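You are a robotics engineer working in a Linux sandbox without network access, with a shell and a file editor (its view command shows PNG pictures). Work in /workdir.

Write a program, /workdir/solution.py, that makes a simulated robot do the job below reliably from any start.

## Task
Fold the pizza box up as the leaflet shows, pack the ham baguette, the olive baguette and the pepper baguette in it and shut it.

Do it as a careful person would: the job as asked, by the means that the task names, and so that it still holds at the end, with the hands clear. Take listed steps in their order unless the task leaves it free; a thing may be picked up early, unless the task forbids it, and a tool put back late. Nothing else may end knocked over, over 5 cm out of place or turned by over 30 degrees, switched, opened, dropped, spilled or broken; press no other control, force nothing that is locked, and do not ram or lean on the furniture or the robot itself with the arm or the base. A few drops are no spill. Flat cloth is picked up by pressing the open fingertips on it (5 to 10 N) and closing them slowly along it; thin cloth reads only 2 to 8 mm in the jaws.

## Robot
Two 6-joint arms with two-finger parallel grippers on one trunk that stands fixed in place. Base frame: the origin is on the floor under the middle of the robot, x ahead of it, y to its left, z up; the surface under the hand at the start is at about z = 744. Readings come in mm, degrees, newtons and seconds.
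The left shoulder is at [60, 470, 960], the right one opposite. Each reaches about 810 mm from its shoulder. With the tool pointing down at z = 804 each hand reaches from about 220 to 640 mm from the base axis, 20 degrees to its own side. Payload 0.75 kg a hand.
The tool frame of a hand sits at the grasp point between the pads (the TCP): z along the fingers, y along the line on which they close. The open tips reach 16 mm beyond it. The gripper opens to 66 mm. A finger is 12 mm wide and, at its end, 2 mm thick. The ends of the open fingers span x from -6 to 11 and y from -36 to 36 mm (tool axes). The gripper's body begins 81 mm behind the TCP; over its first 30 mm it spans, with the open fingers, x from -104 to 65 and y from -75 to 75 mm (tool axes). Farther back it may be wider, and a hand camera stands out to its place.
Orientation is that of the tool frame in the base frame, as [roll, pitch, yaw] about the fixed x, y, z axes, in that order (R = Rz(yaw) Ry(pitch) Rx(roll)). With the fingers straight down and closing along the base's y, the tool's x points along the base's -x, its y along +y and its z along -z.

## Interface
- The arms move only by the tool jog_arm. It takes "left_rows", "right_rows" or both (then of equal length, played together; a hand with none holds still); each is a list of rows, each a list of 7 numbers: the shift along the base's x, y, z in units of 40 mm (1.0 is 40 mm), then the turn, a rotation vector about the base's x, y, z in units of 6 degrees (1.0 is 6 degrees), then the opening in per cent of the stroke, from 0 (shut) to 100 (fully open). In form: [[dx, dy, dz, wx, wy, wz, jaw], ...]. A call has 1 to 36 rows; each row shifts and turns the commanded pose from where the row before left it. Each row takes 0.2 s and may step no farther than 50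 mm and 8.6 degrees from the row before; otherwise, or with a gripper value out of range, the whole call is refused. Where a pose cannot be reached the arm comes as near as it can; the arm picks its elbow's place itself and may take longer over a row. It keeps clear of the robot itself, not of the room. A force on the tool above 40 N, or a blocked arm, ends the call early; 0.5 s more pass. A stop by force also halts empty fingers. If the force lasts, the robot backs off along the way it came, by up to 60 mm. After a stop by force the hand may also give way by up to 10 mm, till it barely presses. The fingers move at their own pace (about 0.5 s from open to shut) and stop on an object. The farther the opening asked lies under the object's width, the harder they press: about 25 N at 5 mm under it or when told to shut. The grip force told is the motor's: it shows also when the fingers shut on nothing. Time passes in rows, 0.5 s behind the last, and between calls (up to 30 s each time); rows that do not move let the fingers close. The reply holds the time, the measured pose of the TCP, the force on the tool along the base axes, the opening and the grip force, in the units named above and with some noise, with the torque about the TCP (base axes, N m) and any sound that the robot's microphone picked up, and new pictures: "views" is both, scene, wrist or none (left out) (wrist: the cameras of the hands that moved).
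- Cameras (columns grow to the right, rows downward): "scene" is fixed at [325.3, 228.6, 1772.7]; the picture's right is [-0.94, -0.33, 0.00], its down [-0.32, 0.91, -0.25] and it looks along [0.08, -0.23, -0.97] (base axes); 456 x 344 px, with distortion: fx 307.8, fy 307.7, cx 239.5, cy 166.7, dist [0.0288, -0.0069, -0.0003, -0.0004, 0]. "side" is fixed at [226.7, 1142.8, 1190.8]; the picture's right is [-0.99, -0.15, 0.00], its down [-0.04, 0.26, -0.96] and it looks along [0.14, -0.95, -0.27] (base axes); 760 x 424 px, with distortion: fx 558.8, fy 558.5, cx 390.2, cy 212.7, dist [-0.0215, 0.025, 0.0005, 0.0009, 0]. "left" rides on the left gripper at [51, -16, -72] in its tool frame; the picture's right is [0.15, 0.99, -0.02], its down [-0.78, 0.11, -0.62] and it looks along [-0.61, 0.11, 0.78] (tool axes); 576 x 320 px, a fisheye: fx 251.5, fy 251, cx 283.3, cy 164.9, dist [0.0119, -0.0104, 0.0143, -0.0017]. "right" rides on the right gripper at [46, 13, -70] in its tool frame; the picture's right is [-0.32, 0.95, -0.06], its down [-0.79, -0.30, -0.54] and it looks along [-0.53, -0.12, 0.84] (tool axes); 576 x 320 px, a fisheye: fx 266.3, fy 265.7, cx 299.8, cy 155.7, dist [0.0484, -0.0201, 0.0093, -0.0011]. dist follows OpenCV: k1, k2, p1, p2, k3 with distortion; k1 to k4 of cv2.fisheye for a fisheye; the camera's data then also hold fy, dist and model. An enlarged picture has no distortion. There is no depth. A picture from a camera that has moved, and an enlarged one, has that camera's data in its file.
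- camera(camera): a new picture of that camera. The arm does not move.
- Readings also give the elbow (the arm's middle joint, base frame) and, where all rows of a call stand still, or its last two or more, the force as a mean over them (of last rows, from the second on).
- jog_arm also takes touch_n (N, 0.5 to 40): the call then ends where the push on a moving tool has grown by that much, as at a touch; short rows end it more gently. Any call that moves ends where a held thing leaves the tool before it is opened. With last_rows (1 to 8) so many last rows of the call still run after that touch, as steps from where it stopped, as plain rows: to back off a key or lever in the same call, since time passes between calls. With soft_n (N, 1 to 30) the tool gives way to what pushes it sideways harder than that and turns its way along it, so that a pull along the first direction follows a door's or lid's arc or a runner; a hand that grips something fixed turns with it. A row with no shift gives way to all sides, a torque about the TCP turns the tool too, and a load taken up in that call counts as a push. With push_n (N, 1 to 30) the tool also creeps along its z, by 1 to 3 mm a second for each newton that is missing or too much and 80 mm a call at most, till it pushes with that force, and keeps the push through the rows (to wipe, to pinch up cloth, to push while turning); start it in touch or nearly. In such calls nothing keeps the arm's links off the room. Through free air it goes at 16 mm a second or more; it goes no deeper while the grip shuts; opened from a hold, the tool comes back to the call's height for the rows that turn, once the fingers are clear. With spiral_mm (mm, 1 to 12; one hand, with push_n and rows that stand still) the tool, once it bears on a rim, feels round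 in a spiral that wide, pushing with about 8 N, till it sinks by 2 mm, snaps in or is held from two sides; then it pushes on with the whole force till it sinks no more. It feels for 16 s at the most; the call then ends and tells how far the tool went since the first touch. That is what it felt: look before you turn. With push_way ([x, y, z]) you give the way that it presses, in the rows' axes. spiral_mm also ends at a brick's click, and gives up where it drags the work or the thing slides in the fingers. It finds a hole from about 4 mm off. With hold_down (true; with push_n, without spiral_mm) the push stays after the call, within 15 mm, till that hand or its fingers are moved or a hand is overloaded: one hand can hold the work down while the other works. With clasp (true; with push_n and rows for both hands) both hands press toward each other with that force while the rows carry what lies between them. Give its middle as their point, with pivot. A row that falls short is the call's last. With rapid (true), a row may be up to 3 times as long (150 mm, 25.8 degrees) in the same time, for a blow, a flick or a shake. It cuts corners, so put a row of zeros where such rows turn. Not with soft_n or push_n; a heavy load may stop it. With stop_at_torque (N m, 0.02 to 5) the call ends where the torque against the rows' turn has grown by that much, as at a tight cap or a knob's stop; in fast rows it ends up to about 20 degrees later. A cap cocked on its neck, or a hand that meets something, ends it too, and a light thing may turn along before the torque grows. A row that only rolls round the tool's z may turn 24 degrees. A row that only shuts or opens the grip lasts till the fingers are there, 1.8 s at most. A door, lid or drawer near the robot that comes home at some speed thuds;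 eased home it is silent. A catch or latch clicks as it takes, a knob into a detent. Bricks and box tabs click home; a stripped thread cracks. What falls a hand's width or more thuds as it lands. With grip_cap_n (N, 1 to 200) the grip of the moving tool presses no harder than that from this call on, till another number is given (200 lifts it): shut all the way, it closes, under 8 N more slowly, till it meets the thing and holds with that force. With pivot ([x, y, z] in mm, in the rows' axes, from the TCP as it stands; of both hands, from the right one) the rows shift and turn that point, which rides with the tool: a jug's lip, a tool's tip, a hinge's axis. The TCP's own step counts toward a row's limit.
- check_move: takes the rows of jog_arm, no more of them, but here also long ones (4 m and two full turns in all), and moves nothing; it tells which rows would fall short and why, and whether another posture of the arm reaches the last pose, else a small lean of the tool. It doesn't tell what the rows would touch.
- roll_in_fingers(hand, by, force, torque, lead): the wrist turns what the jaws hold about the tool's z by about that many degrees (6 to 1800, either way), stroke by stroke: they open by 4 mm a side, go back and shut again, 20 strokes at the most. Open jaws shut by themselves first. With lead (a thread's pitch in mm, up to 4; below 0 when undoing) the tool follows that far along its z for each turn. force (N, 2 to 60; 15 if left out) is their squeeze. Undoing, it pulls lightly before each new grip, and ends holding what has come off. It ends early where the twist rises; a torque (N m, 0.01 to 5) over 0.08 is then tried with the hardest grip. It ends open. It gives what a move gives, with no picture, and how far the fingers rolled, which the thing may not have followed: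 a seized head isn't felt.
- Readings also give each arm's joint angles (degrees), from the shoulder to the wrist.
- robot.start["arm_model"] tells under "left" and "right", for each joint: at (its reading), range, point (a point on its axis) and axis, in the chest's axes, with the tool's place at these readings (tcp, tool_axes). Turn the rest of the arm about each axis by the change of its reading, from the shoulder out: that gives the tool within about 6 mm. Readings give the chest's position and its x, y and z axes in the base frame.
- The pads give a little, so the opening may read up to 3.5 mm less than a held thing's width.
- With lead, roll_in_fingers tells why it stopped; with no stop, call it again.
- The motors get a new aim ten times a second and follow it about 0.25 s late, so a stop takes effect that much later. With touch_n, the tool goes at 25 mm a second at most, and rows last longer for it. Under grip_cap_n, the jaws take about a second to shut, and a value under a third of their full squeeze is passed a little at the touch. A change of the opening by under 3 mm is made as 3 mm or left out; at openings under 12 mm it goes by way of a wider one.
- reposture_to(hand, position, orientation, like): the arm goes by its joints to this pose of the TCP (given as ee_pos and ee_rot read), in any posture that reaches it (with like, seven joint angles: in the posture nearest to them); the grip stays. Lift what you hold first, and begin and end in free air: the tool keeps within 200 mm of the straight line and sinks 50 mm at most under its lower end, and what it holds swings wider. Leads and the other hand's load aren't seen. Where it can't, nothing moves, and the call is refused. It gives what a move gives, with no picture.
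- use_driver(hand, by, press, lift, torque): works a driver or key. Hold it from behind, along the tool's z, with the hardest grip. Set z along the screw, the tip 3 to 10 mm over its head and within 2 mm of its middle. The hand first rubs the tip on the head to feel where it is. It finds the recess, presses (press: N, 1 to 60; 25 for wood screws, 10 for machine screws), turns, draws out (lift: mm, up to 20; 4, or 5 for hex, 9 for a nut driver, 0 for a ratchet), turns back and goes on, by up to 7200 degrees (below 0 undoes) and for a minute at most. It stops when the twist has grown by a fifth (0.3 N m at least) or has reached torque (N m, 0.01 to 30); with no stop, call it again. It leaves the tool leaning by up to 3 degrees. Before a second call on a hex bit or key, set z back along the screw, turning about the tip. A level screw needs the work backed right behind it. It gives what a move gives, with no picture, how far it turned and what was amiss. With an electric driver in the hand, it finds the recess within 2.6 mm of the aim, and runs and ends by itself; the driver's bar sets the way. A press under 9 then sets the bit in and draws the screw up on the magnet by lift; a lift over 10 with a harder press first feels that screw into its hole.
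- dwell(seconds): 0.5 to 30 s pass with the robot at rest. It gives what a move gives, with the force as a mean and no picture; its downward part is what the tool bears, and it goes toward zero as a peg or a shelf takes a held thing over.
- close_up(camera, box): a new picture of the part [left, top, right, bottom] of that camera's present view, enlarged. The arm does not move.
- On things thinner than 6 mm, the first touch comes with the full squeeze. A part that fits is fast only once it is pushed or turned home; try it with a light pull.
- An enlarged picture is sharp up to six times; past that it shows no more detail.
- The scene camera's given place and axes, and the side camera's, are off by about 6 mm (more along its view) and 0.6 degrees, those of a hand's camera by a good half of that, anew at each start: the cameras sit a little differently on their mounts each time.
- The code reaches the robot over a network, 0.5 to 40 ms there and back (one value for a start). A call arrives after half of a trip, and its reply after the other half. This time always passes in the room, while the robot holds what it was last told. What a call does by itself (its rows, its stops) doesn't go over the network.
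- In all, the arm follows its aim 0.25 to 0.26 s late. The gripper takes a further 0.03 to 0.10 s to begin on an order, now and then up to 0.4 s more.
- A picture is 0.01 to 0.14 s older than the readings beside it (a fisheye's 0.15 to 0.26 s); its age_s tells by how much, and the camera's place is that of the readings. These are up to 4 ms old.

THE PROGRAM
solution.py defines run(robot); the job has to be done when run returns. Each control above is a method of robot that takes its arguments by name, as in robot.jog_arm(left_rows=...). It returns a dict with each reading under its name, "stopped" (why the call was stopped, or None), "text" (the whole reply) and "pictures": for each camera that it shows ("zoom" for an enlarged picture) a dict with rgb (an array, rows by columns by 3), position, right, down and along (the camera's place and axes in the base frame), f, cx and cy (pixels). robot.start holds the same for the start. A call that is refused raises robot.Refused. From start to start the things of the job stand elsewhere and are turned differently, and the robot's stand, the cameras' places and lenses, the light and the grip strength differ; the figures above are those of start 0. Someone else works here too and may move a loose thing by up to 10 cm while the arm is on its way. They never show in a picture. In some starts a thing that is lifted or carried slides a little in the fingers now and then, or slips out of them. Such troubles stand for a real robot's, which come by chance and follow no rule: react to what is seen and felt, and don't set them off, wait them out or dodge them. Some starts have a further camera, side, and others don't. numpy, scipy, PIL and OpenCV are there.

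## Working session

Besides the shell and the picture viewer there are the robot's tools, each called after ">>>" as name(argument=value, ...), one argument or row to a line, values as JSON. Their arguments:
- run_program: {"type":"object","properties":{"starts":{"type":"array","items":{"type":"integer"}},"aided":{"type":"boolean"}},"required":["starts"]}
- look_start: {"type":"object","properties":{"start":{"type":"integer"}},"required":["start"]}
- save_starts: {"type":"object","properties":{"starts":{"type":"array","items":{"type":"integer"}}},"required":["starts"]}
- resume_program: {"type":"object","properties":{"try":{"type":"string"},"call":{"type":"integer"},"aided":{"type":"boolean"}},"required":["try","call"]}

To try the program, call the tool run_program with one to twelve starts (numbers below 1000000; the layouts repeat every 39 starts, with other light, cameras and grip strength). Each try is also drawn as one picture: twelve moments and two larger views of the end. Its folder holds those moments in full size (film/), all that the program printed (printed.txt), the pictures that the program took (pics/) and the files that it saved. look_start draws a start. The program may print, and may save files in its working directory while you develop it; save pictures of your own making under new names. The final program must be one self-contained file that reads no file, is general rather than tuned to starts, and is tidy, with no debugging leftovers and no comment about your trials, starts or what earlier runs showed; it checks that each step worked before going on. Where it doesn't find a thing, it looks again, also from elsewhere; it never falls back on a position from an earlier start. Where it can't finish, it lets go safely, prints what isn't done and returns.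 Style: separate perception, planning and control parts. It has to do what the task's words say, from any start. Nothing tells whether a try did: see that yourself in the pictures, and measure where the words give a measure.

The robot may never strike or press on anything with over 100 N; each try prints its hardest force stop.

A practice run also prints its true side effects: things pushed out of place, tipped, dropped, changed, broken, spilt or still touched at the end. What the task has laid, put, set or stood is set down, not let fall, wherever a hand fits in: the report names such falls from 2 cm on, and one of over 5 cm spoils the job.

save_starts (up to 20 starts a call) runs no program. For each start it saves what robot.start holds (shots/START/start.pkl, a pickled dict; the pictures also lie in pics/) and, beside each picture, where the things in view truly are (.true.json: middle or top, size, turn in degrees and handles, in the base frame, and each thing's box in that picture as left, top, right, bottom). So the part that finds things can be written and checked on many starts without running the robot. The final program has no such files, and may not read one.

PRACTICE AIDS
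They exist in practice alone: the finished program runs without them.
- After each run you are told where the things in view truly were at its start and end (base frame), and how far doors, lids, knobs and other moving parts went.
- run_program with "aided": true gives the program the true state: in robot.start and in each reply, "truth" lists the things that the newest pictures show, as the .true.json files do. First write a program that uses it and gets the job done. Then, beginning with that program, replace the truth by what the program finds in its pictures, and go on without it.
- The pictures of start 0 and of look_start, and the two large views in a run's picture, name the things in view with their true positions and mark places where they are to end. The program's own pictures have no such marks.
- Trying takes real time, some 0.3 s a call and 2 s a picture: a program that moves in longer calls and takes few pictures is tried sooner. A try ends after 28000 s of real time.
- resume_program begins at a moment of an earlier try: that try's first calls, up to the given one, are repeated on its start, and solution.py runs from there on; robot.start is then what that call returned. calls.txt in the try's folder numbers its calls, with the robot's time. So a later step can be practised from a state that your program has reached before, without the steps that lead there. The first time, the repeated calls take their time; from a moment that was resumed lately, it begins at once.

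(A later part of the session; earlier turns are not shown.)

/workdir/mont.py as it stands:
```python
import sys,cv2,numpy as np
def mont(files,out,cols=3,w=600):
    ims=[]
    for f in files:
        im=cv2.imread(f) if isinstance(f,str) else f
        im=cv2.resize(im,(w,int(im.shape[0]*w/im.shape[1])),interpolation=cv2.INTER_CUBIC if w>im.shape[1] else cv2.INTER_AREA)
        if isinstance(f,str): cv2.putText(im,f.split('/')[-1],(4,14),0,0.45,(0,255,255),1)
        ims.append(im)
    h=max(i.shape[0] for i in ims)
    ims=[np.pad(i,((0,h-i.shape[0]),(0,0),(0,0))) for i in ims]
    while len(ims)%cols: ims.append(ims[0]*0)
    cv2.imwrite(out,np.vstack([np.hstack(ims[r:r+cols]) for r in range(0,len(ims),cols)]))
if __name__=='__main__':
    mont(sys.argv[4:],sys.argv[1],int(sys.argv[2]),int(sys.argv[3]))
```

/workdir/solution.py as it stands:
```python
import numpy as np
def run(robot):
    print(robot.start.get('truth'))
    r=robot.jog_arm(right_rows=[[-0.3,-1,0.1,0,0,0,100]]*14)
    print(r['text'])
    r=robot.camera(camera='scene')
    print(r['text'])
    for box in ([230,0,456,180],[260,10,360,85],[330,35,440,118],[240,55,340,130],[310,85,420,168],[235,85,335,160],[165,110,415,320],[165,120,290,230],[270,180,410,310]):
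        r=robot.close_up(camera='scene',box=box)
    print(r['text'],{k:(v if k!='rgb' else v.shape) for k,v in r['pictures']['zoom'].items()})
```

View /workdir/runs/003_start12/film.png

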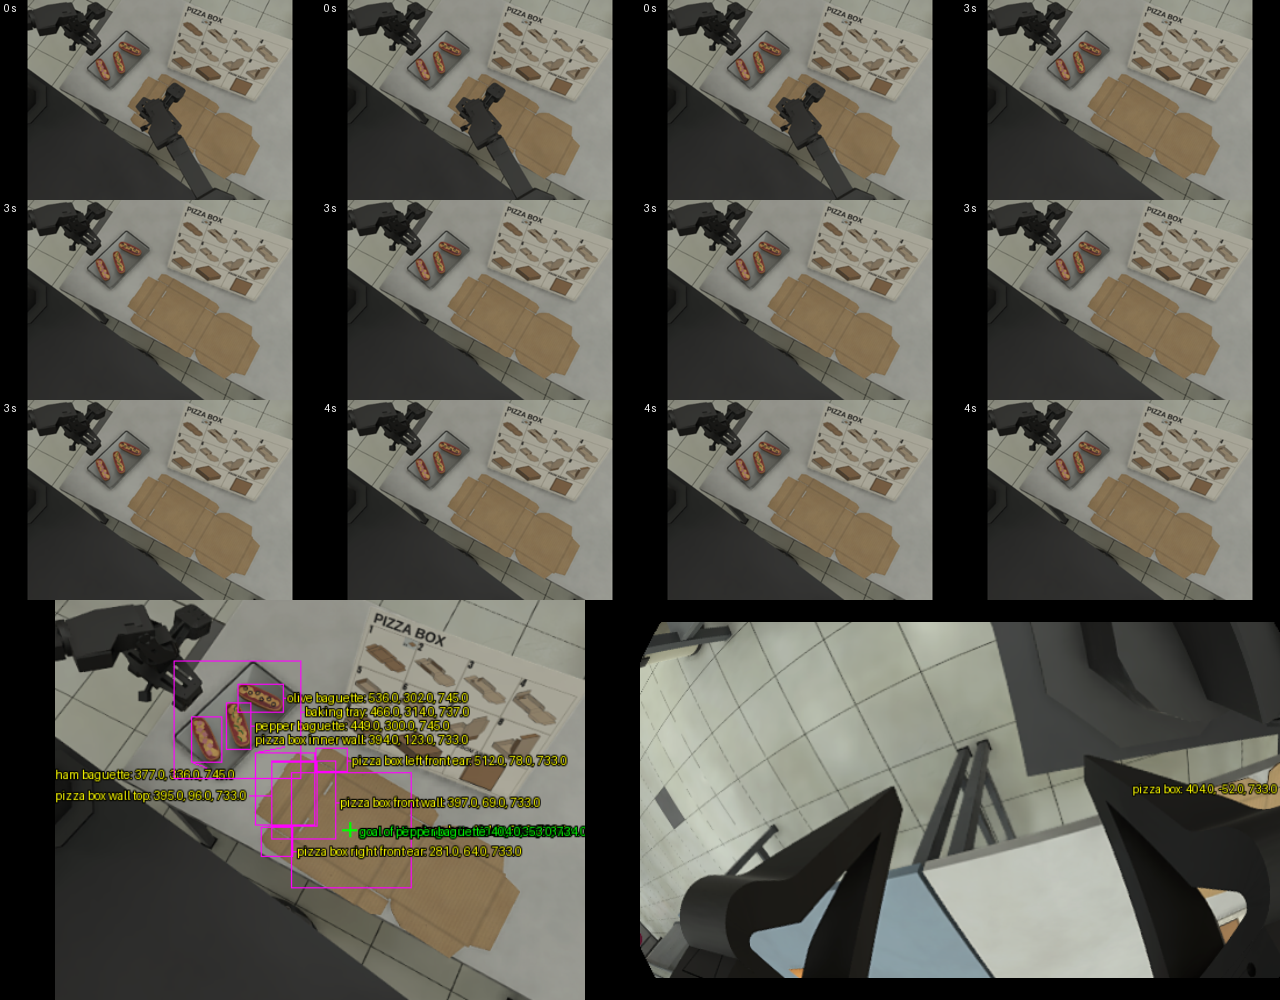

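```bash
cd /workdir; mkdir -p dev; cat > dev/u.py <<'E'
import pickle,json,numpy as np,cv2,os,sys
sys.path.insert(0,'/workdir')
from mont import mont
np.set_printoptions(precision=2,suppress=True,linewidth=170)
def start(i): return pickle.load(open(f'/workdir/shots/{i}/start.pkl','rb'))
def truth(i):
    names={}
    for c in ('scene','side','left','right'):
        f=f'/workdir/shots/{i}/pics/000_{c}.true.json'
        if os.path.exists(f):
            for t in json.load(open(f))['things']: names[t['name']]=t
    return names
def boxpose(names):
    mid=np.array([np.array(names[n][k]) for n in names for k in('centre','pivot') if k in names[n] and 'pizza' in n and 'left' not in n and 'right' not in n])[:,:2]
    u,sv,vt=np.linalg.svd(mid-mid.mean(0)); ey=vt[0]*np.sign(vt[0][1])
    b=names['pizza box']
    z=(sum(b['foot_top_z'])+b['centre'][2])/3
    return np.array([*b['centre'][:2],z]),np.arctan2(-ey[0],ey[1])
def loadpic(f):
    p=json.load(open(f.replace('.png','.json')))
    for k in('position','right','down','along','dist'):
        if k in p:p[k]=np.array(p[k],float)
    p['rgb']=cv2.imread(f)[:,:,::-1].copy(); return p
def proj(p,X):
    d=np.asarray(X,float)-p['position']; x=d@p['right'];y=d@p['down'];z=d@p['along']
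    m=p.get('model')
    if m=='fisheye':
        r=np.hypot(x,y)+1e-9; t=np.arctan2(r,z);k=p['dist']; td=t*(1+k[0]*t**2+k[1]*t**4+k[2]*t**6+k[3]*t**8); a=x/r*td;b=y/r*td
    else:
        a=x/z;b=y/z
        if m=='radial':
            k=p['dist'];r2=a*a+b*b;s=1+k[0]*r2+k[1]*r2**2+k[4]*r2**3
            a,b=a*s+2*k[2]*a*b+k[3]*(r2+2*a*a),b*s+k[2]*(r2+2*b*b)+2*k[3]*a*b
    return np.stack([p['f']*a+p['cx'],p.get('fy',p['f'])*b+p['cy']],-1)
def rect(p,o,eu,ev,w,h):
    u,v=np.meshgrid(np.arange(w),np.arange(h)); X=np.array(o,float)+u[...,None]*np.array(eu,float)+v[...,None]*np.array(ev,float)
    m=proj(p,X).astype('f4'); return cv2.remap(p['rgb'],m[...,0],m[...,1],cv2.INTER_CUBIC)[:,:,::-1].copy()
E
cat > /tmp/a.py <<'E'
from dev.u import *
ims=[]
for i in range(39):
    s=start(i);t=truth(i);o,a=boxpose(t)
    im=rect(s['pictures']['scene'],[1000,650,o[2]],[0,-4,0],[-4,0,0],380,260)
    for x in range(0,1001,200): cv2.line(im,(0,(1000-x)//4),(8,(1000-x)//4),(0,255,255))
    for y in (470,-470): cv2.circle(im,((650-y)//4,(1000-60)//4),3,(0,0,255),-1); cv2.circle(im,((650-y)//4,(1000-60)//4),600//4,(0,0,255),1)
    cv2.putText(im,str(i),(12,20),0,0.7,(0,255,255),2); ims.append(im)
mont(ims[:20],'/tmp/m0.png',5,380);mont(ims[20:],'/tmp/m1.png',5,380)
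E
PYTHONPATH=. python3 /tmp/a.py
```

```text
Traceback (most recent call last):
  File "/tmp/a.py", line 1, in <module>
    from dev.u import *
  File "/workdir/dev/u.py", line 1, in <module>
    import pickle,json,numpy as np,cv2,os,sys
ModuleNotFoundError: No module named 'cv2'
```

View /tmp/m0.png

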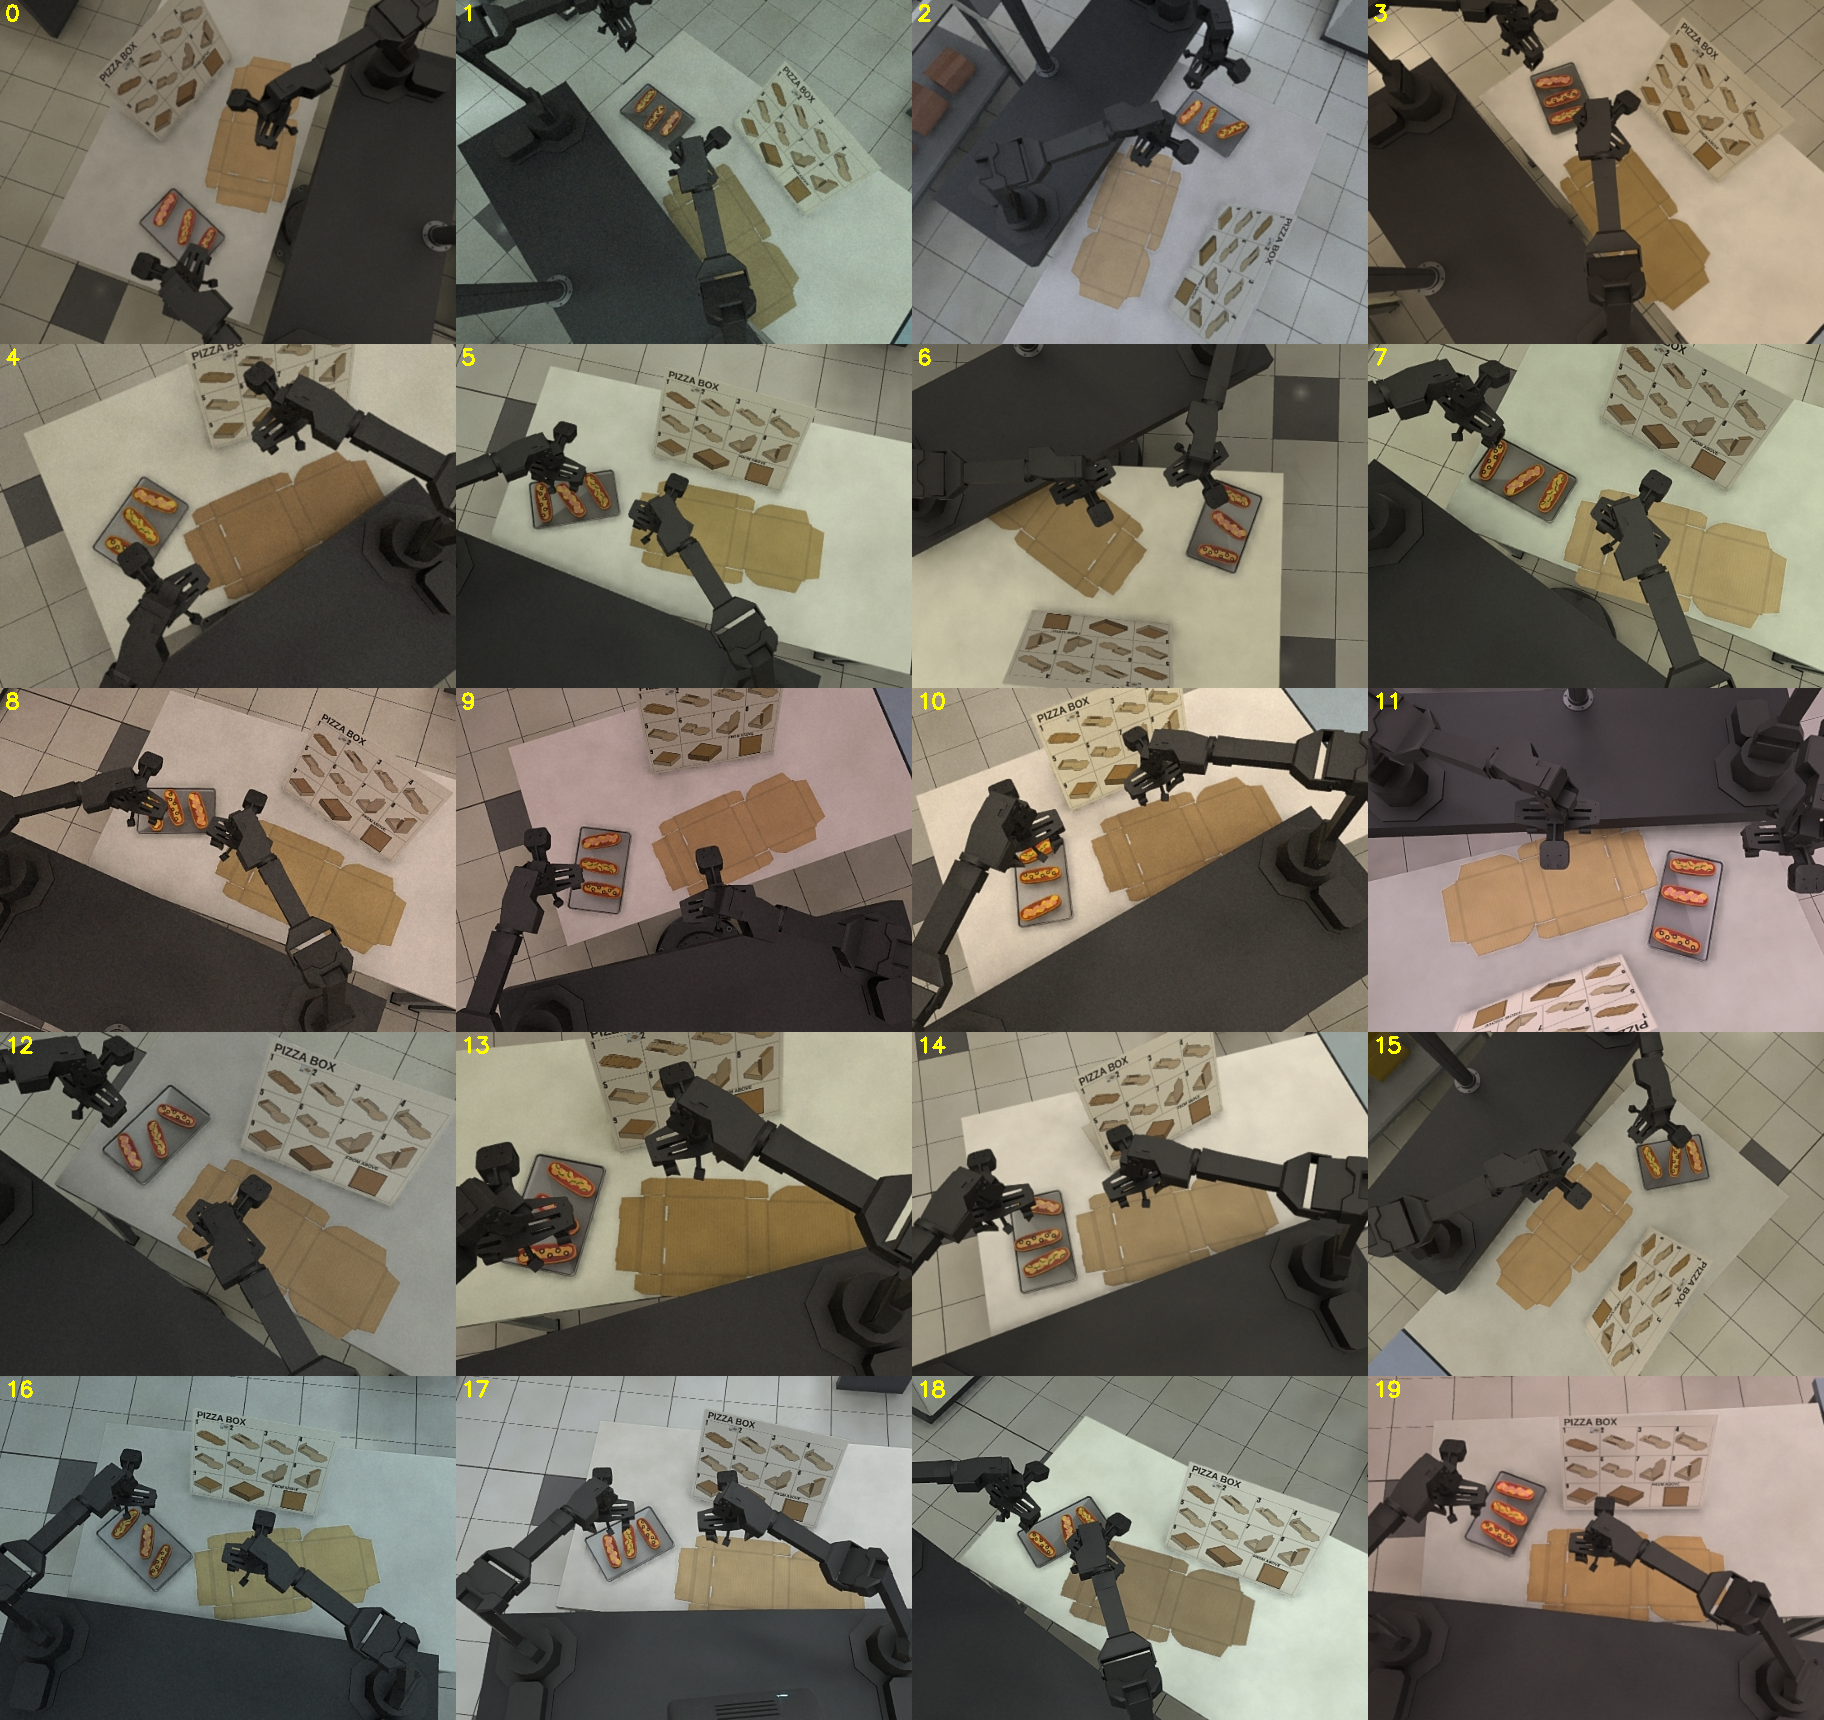

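View /tmp/m1.png

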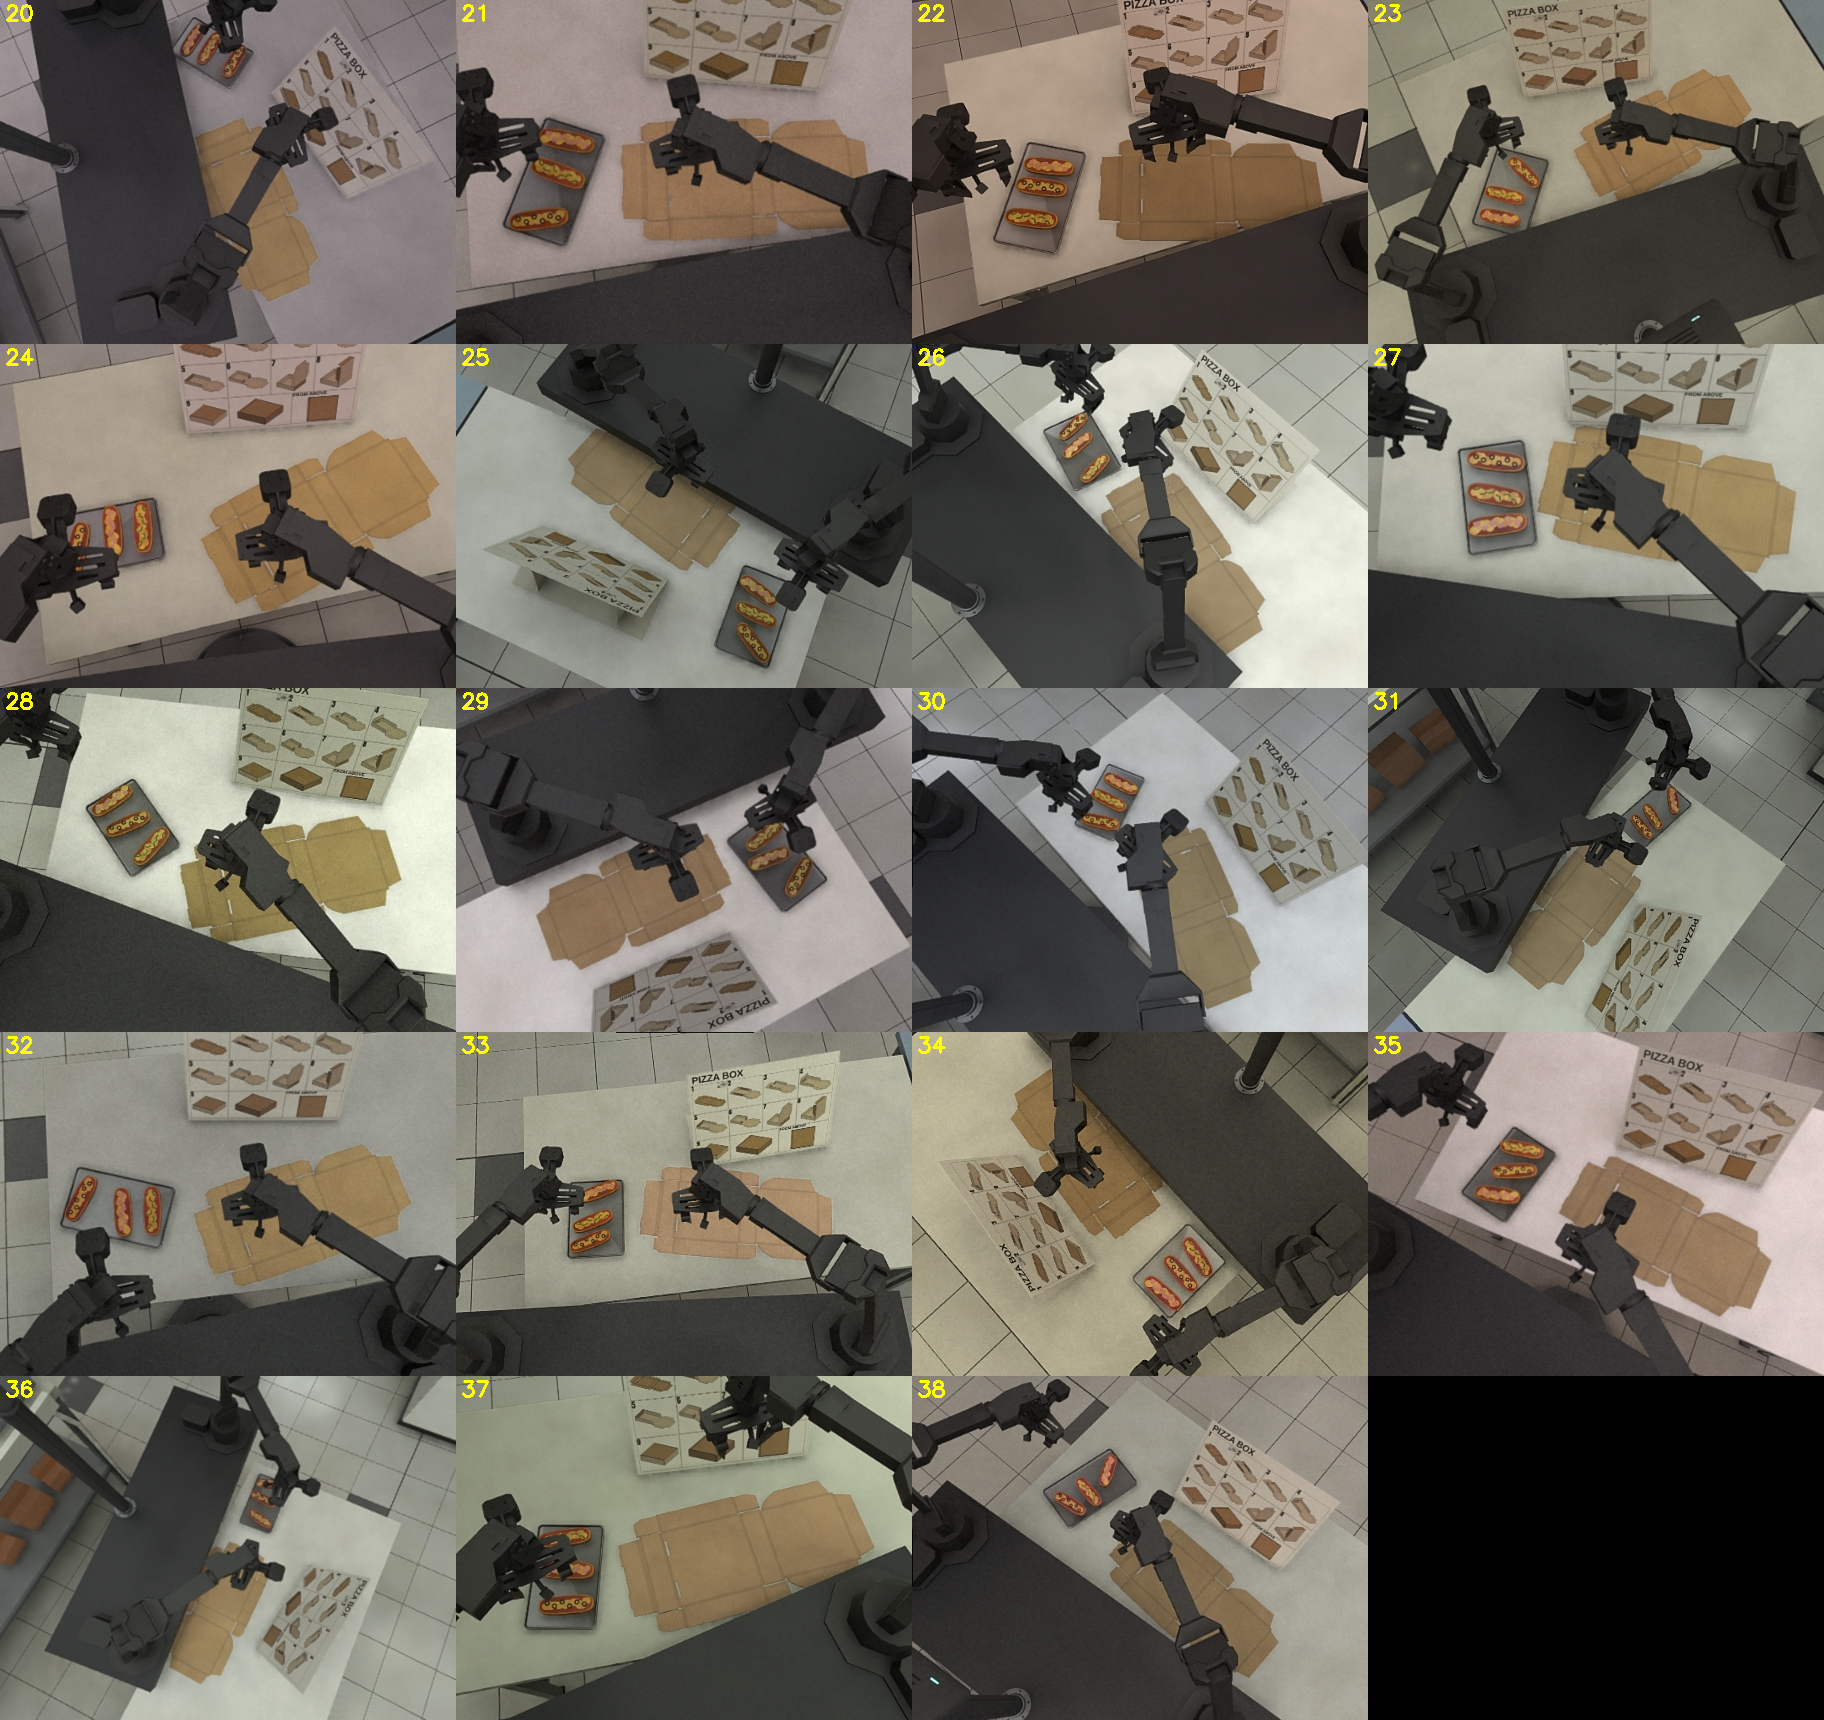

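```bash
cd /workdir; echo $PYTHONPATH; cat > py <<'E'
#!/bin/bash
PYTHONPATH=/workdir:/workdir/dev:$PYTHONPATH exec python3 "$@"
E
chmod +x py; rm /tmp/m0.png /tmp/m1.png; sed -i "s#^mont(ims\[:20.*#mont(ims,'/tmp/m0.png',6,320)#" /tmp/a.py; ./py /tmp/a.py
```

```text
(no output)
```

View /tmp/m0.png

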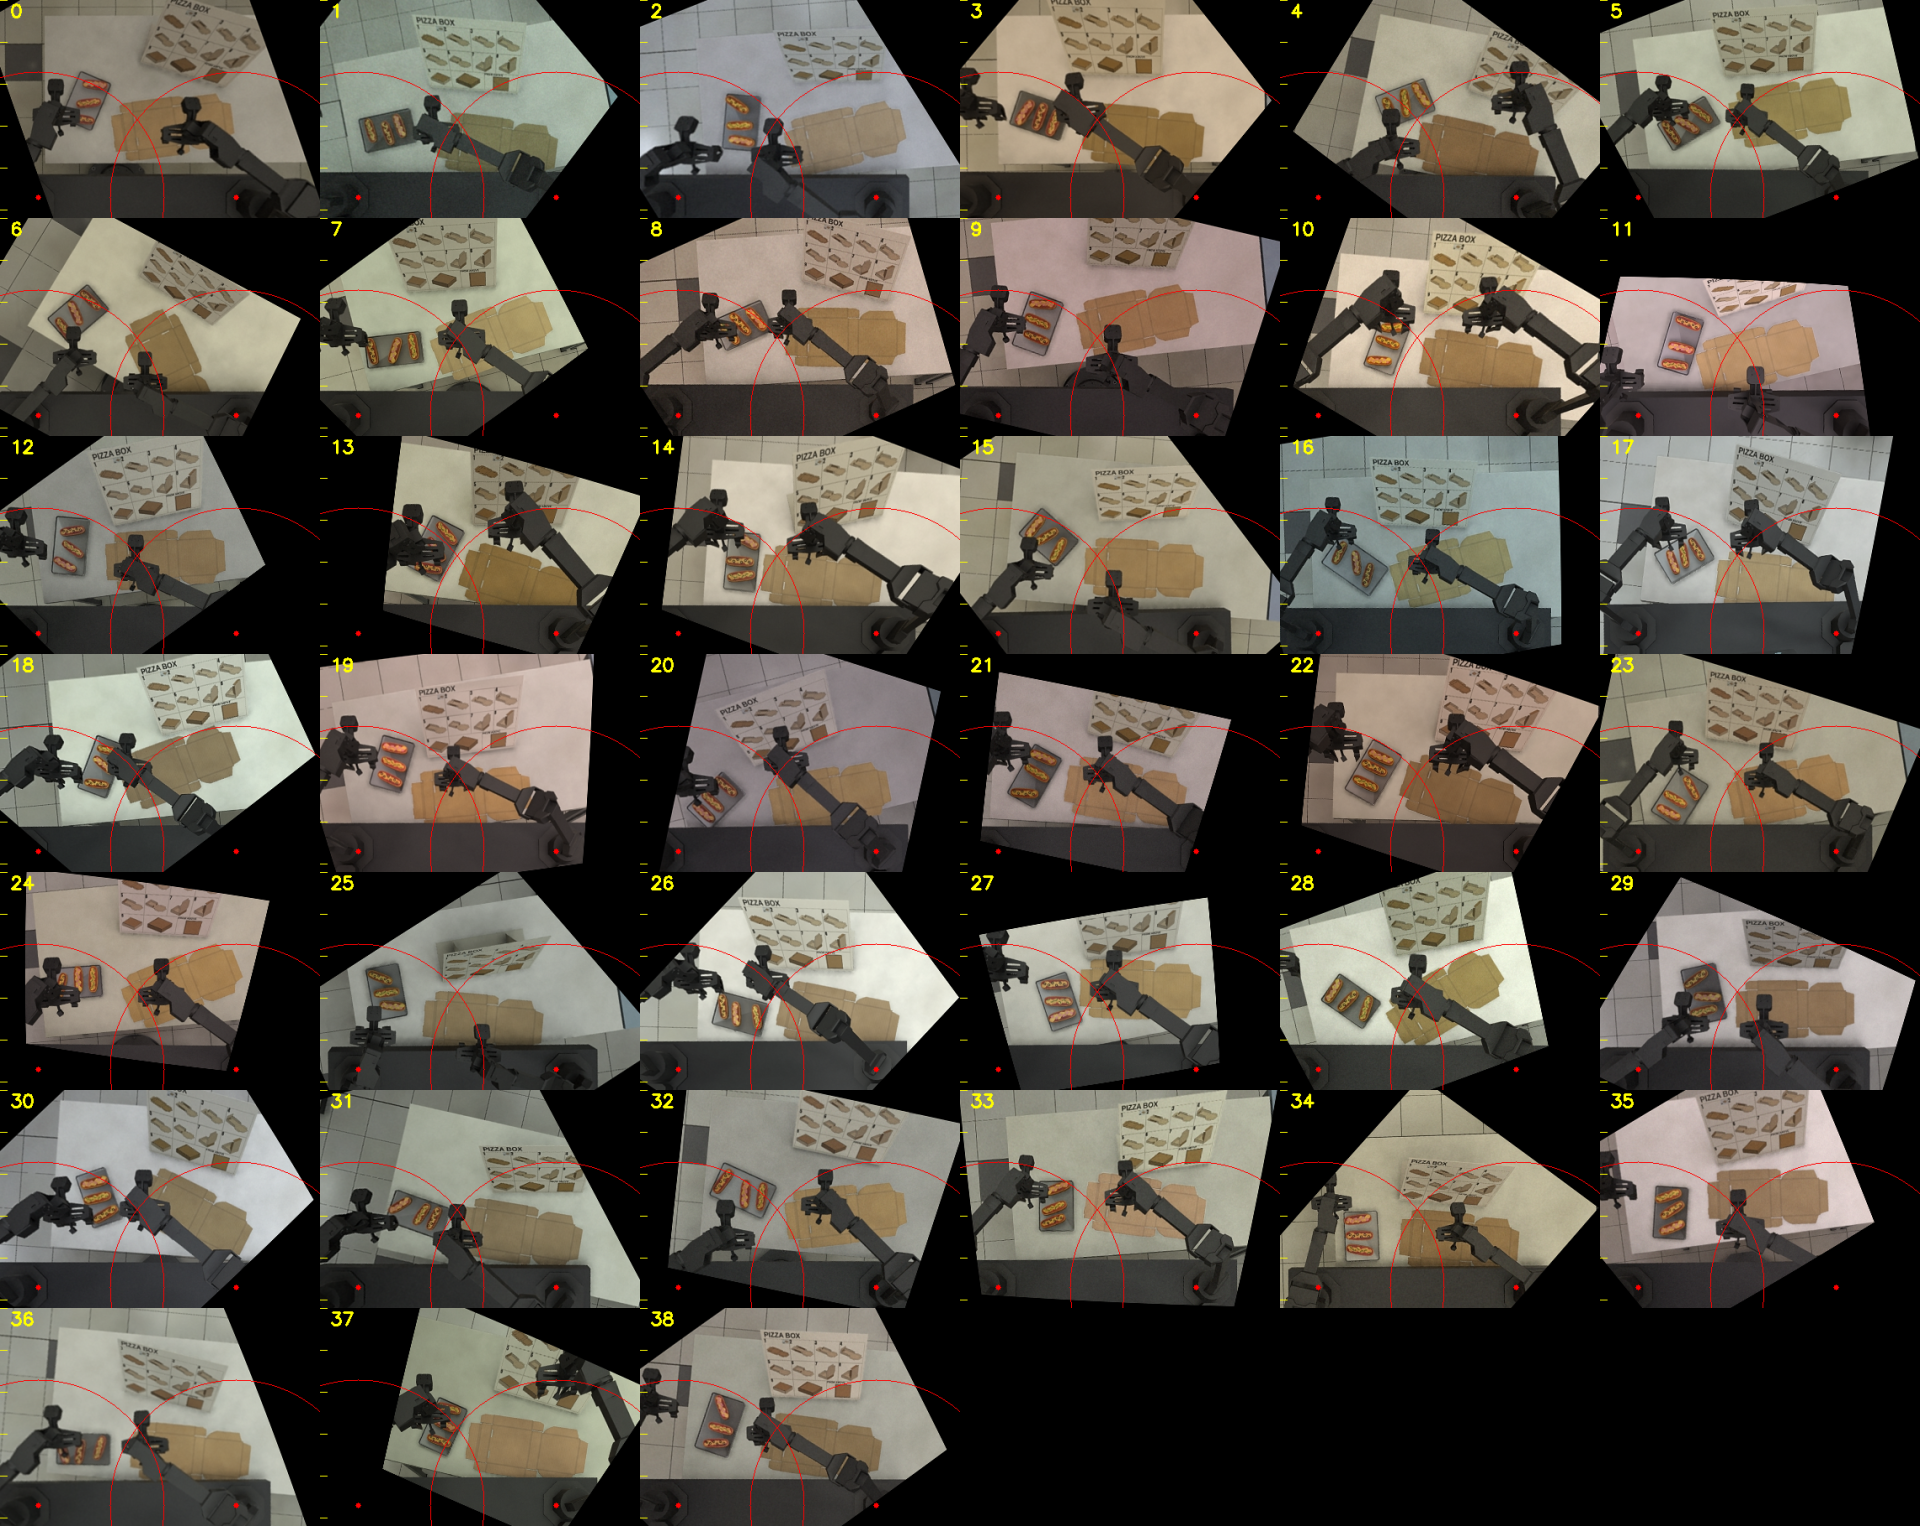

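```bash
cd /workdir; cat > /tmp/a.py <<'E'
from dev.u import *
t=truth(12);o,a=boxpose(t); print(o,np.degrees(a))
ex=np.array([np.cos(a),np.sin(a),0]);ey=np.array([-np.sin(a),np.cos(a),0])
S=3
acc=0;w=0
for n in ('010','011','009'):
    p=loadpic(f'runs/003_start12/pics/{n}_zoom.png')
    im=rect(p,o+[0,0,1.6]+160*ex+230*ey,-ey/S,-ex/S,640*S,320*S).astype(float)
    m=cv2.erode((im.sum(2)>0).astype('u1'),np.ones((9,9))).astype(float)[...,None]*(0.001 if n=='009' else 1)
    acc=acc+im*m;w=w+m
im=np.clip(acc/(w+1e-9)*1.6,0,255).astype('u1')
cv2.imwrite('/tmp/blank.png',im)
E
./py /tmp/a.py
```

```text
[404.   -52.   732.67] 3.4126205148454676
```

View /tmp/blank.png

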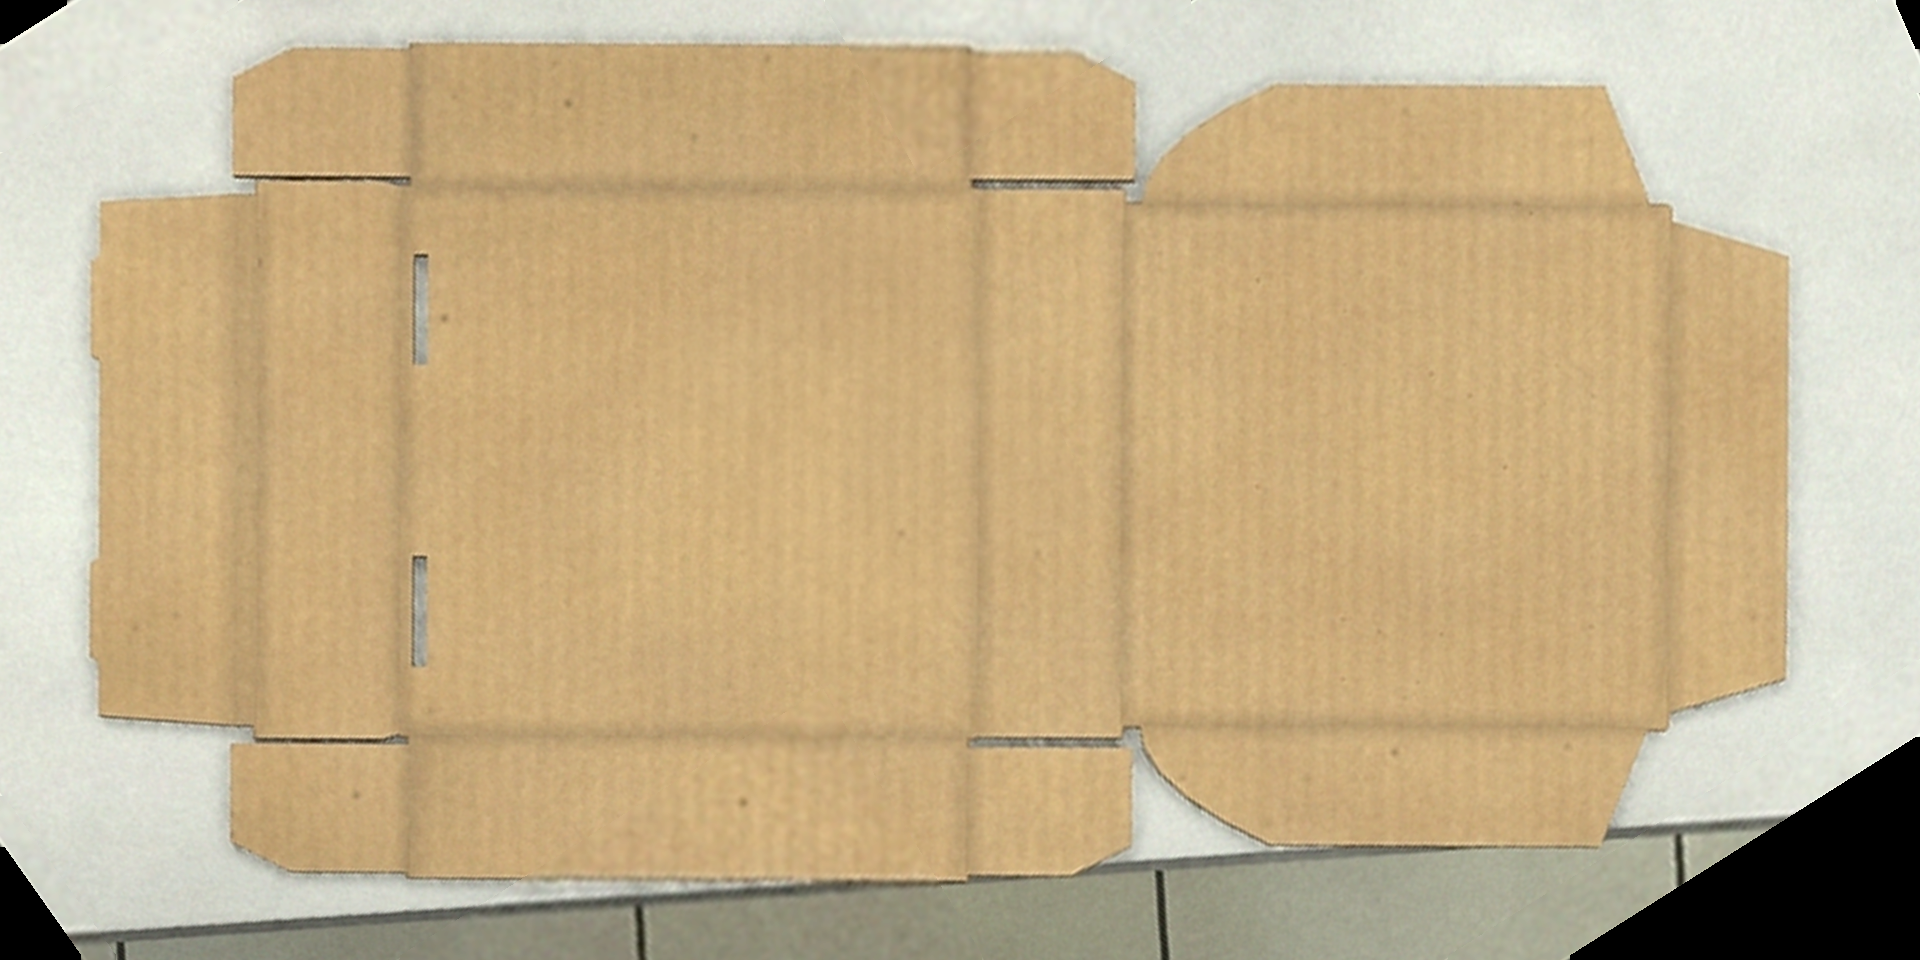

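```bash
cd /workdir; cat > dev/lib0.py <<'E'
import numpy as np, pickle
from scipy.spatial.transform import Rotation as Rot
np.set_printoptions(precision=1,suppress=True,linewidth=170)
def rx(a): return Rot.from_euler('x',a,degrees=True).as_matrix()
def ry(a): return Rot.from_euler('y',a,degrees=True).as_matrix()
def rz(a): return Rot.from_euler('z',a,degrees=True).as_matrix()
DOWN=np.diag([-1.,1,-1])
def lean(heading,tilt):
    return rz(heading)@ry(-tilt)@rz(-heading)
class Bot:
    def __init__(s,robot):
        s.robot=robot; s.r=robot.start; s.log=[]; s.n=0
        s.cmd={h:s.pose(h) for h in('left','right')}
        s.jaw={h:100 for h in('left','right')}
        s.rec(robot.start,'start',{})
    def rec(s,r,name,kw):
        if 'left_ee_pos' in r: s.r=r
        s.log.append(dict({k:v for k,v in r.items() if k!='pictures'},n=s.n,name=name,kw=kw,cmd=dict(s.cmd))); s.n+=1
        return r
    def save(s): pickle.dump(s.log,open('log.pkl','wb'))
    def call(s,name,**kw): return s.rec(getattr(s.robot,name)(**kw),name,kw)
    def pose(s,h): return np.array(s.r[h+'_ee_pos']),Rot.from_euler('xyz',s.r[h+'_ee_rot'],degrees=True).as_matrix()
    def move(s,h,p,R=None,jaw=None,step=30,still=0,**kw):
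        p0,R0=s.cmd[h]; R=R0 if R is None else R; p=np.array(p,float)
        if jaw is not None: s.jaw[h]=jaw
        w=np.degrees(Rot.from_matrix(R@R0.T).as_rotvec())
        n=int(min(36-still,max(1,np.ceil(np.linalg.norm(p-p0)/step),np.ceil(np.linalg.norm(w)/7))))
        rows=[[*map(float,(p-p0)/n/40),*map(float,w/n/6),s.jaw[h]]]*n+[[0]*6+[s.jaw[h]]]*still
        s.cmd[h]=(p,R)
        r=s.call('jog_arm',**{h+'_rows':rows},**kw)
        if r['stopped']: print(s.n-1,'STOP',r['stopped'])
        return r
E
cat > dev/e1.py <<'E'
def run(robot):
    b=Bot(robot); rng=np.random.default_rng(0)
    try:
        c=np.array([404,-52,733.])
        for h,S in (('right',[60,-470]),('left',[60,470])):
            for i in range(26):
                if h=='right':
                    p=c+rng.uniform([-100,-250,60],[80,50,170]); tilt=rng.uniform(0,30)
                else:
                    p=c+rng.uniform([-100,30,60],[50,170,170]); tilt=rng.uniform(15,45)
                hd=np.degrees(np.arctan2(p[1]-S[1],p[0]-S[0]))
                R=lean(hd+rng.uniform(-50,50),tilt)@rz(hd+rng.uniform(-100,100))@DOWN
                b.move(h,p,R,jaw=[100,100,0][i%3],still=2,views='wrist')
                if i<2:
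                    for k in range(3): b.move(h,p,R)
                    for k in range(8): b.move(h,p+[0,0,k+1],R)
                    for k in range(8): b.move(h,p+[0,0,7-k],R)
                    for k in range(8): b.move(h,p+[k+1,0,0],R)
                    for k in range(8): b.move(h,p+[7-k,0,0],R)
            b.move(h,[300,np.sign(S[1])*450,950],DOWN)
    finally: b.save()
E
cat dev/lib0.py dev/e1.py > solution.py
```

```text
(no output)
```

>>> run_program(
  starts=[12],
  aided=true,
)

```text
start 12: the program ran to its end; ended at 260 s after 194 calls; force stops 0; side effects: none; picture: runs/004_start12/film.png
truly, at the start (base frame, mm): pizza box middle [404.0, -52.0, 733.0], turned -177.0 degrees; ham baguette middle [377.0, 336.0, 745.0], turned 61.0 degrees; pizza box inside top [404.0, -53.0, 734.0], turned -177.0 degrees; olive baguette middle [536.0, 302.0, 745.0], turned -81.0 degrees; pepper baguette middle [449.0, 300.0, 745.0], turned -126.0 degrees; pizza box right side middle [289.0, -58.0, 733.0], turned to 0.0 degrees (shut 90.0, open 0.0); pizza box right front ear middle [281.0, 64.0, 733.0], turned to -0.0 degrees (shut 90.0, open 0.0); pizza box right back ear middle [296.0, -178.0, 733.0], turned to 0.0 degrees (shut 90.0, open 0.0); baking tray middle [466.0, 314.0, 737.0], turned 85.0 degrees; pizza box front wall middle [397.0, 69.0, 733.0], turned to -0.0 degrees (shut 90.0, open 0.0); pizza box back wall middle [411.0, -172.0, 733.0], turned to -0.0 degrees (shut 90.0, open 0.0); pizza box wall top middle [395.0, 96.0, 733.0], turned to -0.0 degrees (shut 90.0, open 0.0); pizza box inner wall middle [394.0, 123.0, 733.0], turned to 0.0 degrees (shut 90.0, open 0.0); pizza box left side middle [519.0, -45.0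, 733.0], turned to 0.0 degrees (shut 90.0, open 0.0); pizza box right lid wing middle [313.0, -297.0, 733.0], turned to 0.0 degrees (shut 90.0, open 0.0); pizza box left front ear middle [512.0, 78.0, 733.0], turned to -0.0 degrees (shut 90.0, open 0.0)
truly, at the end (base frame, mm): pizza box middle [404.0, -52.0, 733.0], turned -177.0 degrees; ham baguette middle [377.0, 336.0, 745.0], turned 61.0 degrees; pizza box inside top [404.0, -53.0, 734.0], turned -177.0 degrees; olive baguette middle [536.0, 302.0, 745.0], turned -81.0 degrees; pepper baguette middle [449.0, 300.0, 745.0], turned -126.0 degrees; pizza box lid flap middle [425.0, -398.0, 733.0], turned to 0.0 degrees (shut 90.0, open 0.0); pizza box right lid wing middle [313.0, -297.0, 733.0], turned to 0.0 degrees (shut 90.0, open 0.0); pizza box lid middle [418.0, -287.0, 733.0], turned to 0.0 degrees (shut 90.0, open 0.0); baking tray middle [466.0, 314.0, 737.0], turned 85.0 degrees; pizza box right back ear middle [296.0, -178.0, 733.0], turned to 0.0 degrees (shut 90.0, open 0.0); pizza box left lid wing middle [524.0, -284.0, 733.0], turned to 0.0 degrees (shut 90.0, open 0.0); pizza box back wall middle [411.0, -172.0, 733.0], turned to -0.0 degrees (shut 90.0, open 0.0); pizza box inner wall middle [394.0, 123.0, 733.0], turned to 0.0 degrees (shut 90.0, open 0.0); pizza box wall top middle [395.0, 96.0, 733.0], turned to -0.0 degrees (shut 90.0, open 0.0); pizza box left back ear middle [526.0, -165.0, 733.0], turned to 0.0 degrees (shut 90.0, open 0.0); pizza box right front ear middle [281.0, 64.0, 733.0], turned to -0.0 degrees (shut 90.0, open 0.0)
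truly, parts that move: pizza box right side turns from 90 (shut) to 0 (open) degrees: 0 at the start, 0 to 0 on the way, 0 at the end; pizza box right front ear turns from 90 (shut) to 0 (open) degrees: -0 at the start, -0 to -0 on the way, -0 at the end; pizza box right back ear turns from 90 (shut) to 0 (open) degrees: 0 at the start, 0 to 0 on the way, 0 at the end; pizza box front wall turns from 90 (shut) to 0 (open) degrees: -0 at the start, -0 to -0 on the way, -0 at the end; pizza box back wall turns from 90 (shut) to 0 (open) degrees: -0 at the start, -0 to -0 on the way, -0 at the end; pizza box wall top turns from 90 (shut) to 0 (open) degrees: -0 at the start, -0 to -0 on the way, -0 at the end; pizza box inner wall turns from 90 (shut) to 0 (open) degrees: 0 at the start, 0 to 0 on the way, 0 at the end; pizza box left side turns from 90 (shut) to 0 (open) degrees: 0 at the start, 0 to 0 on the way, 0 at the end
```

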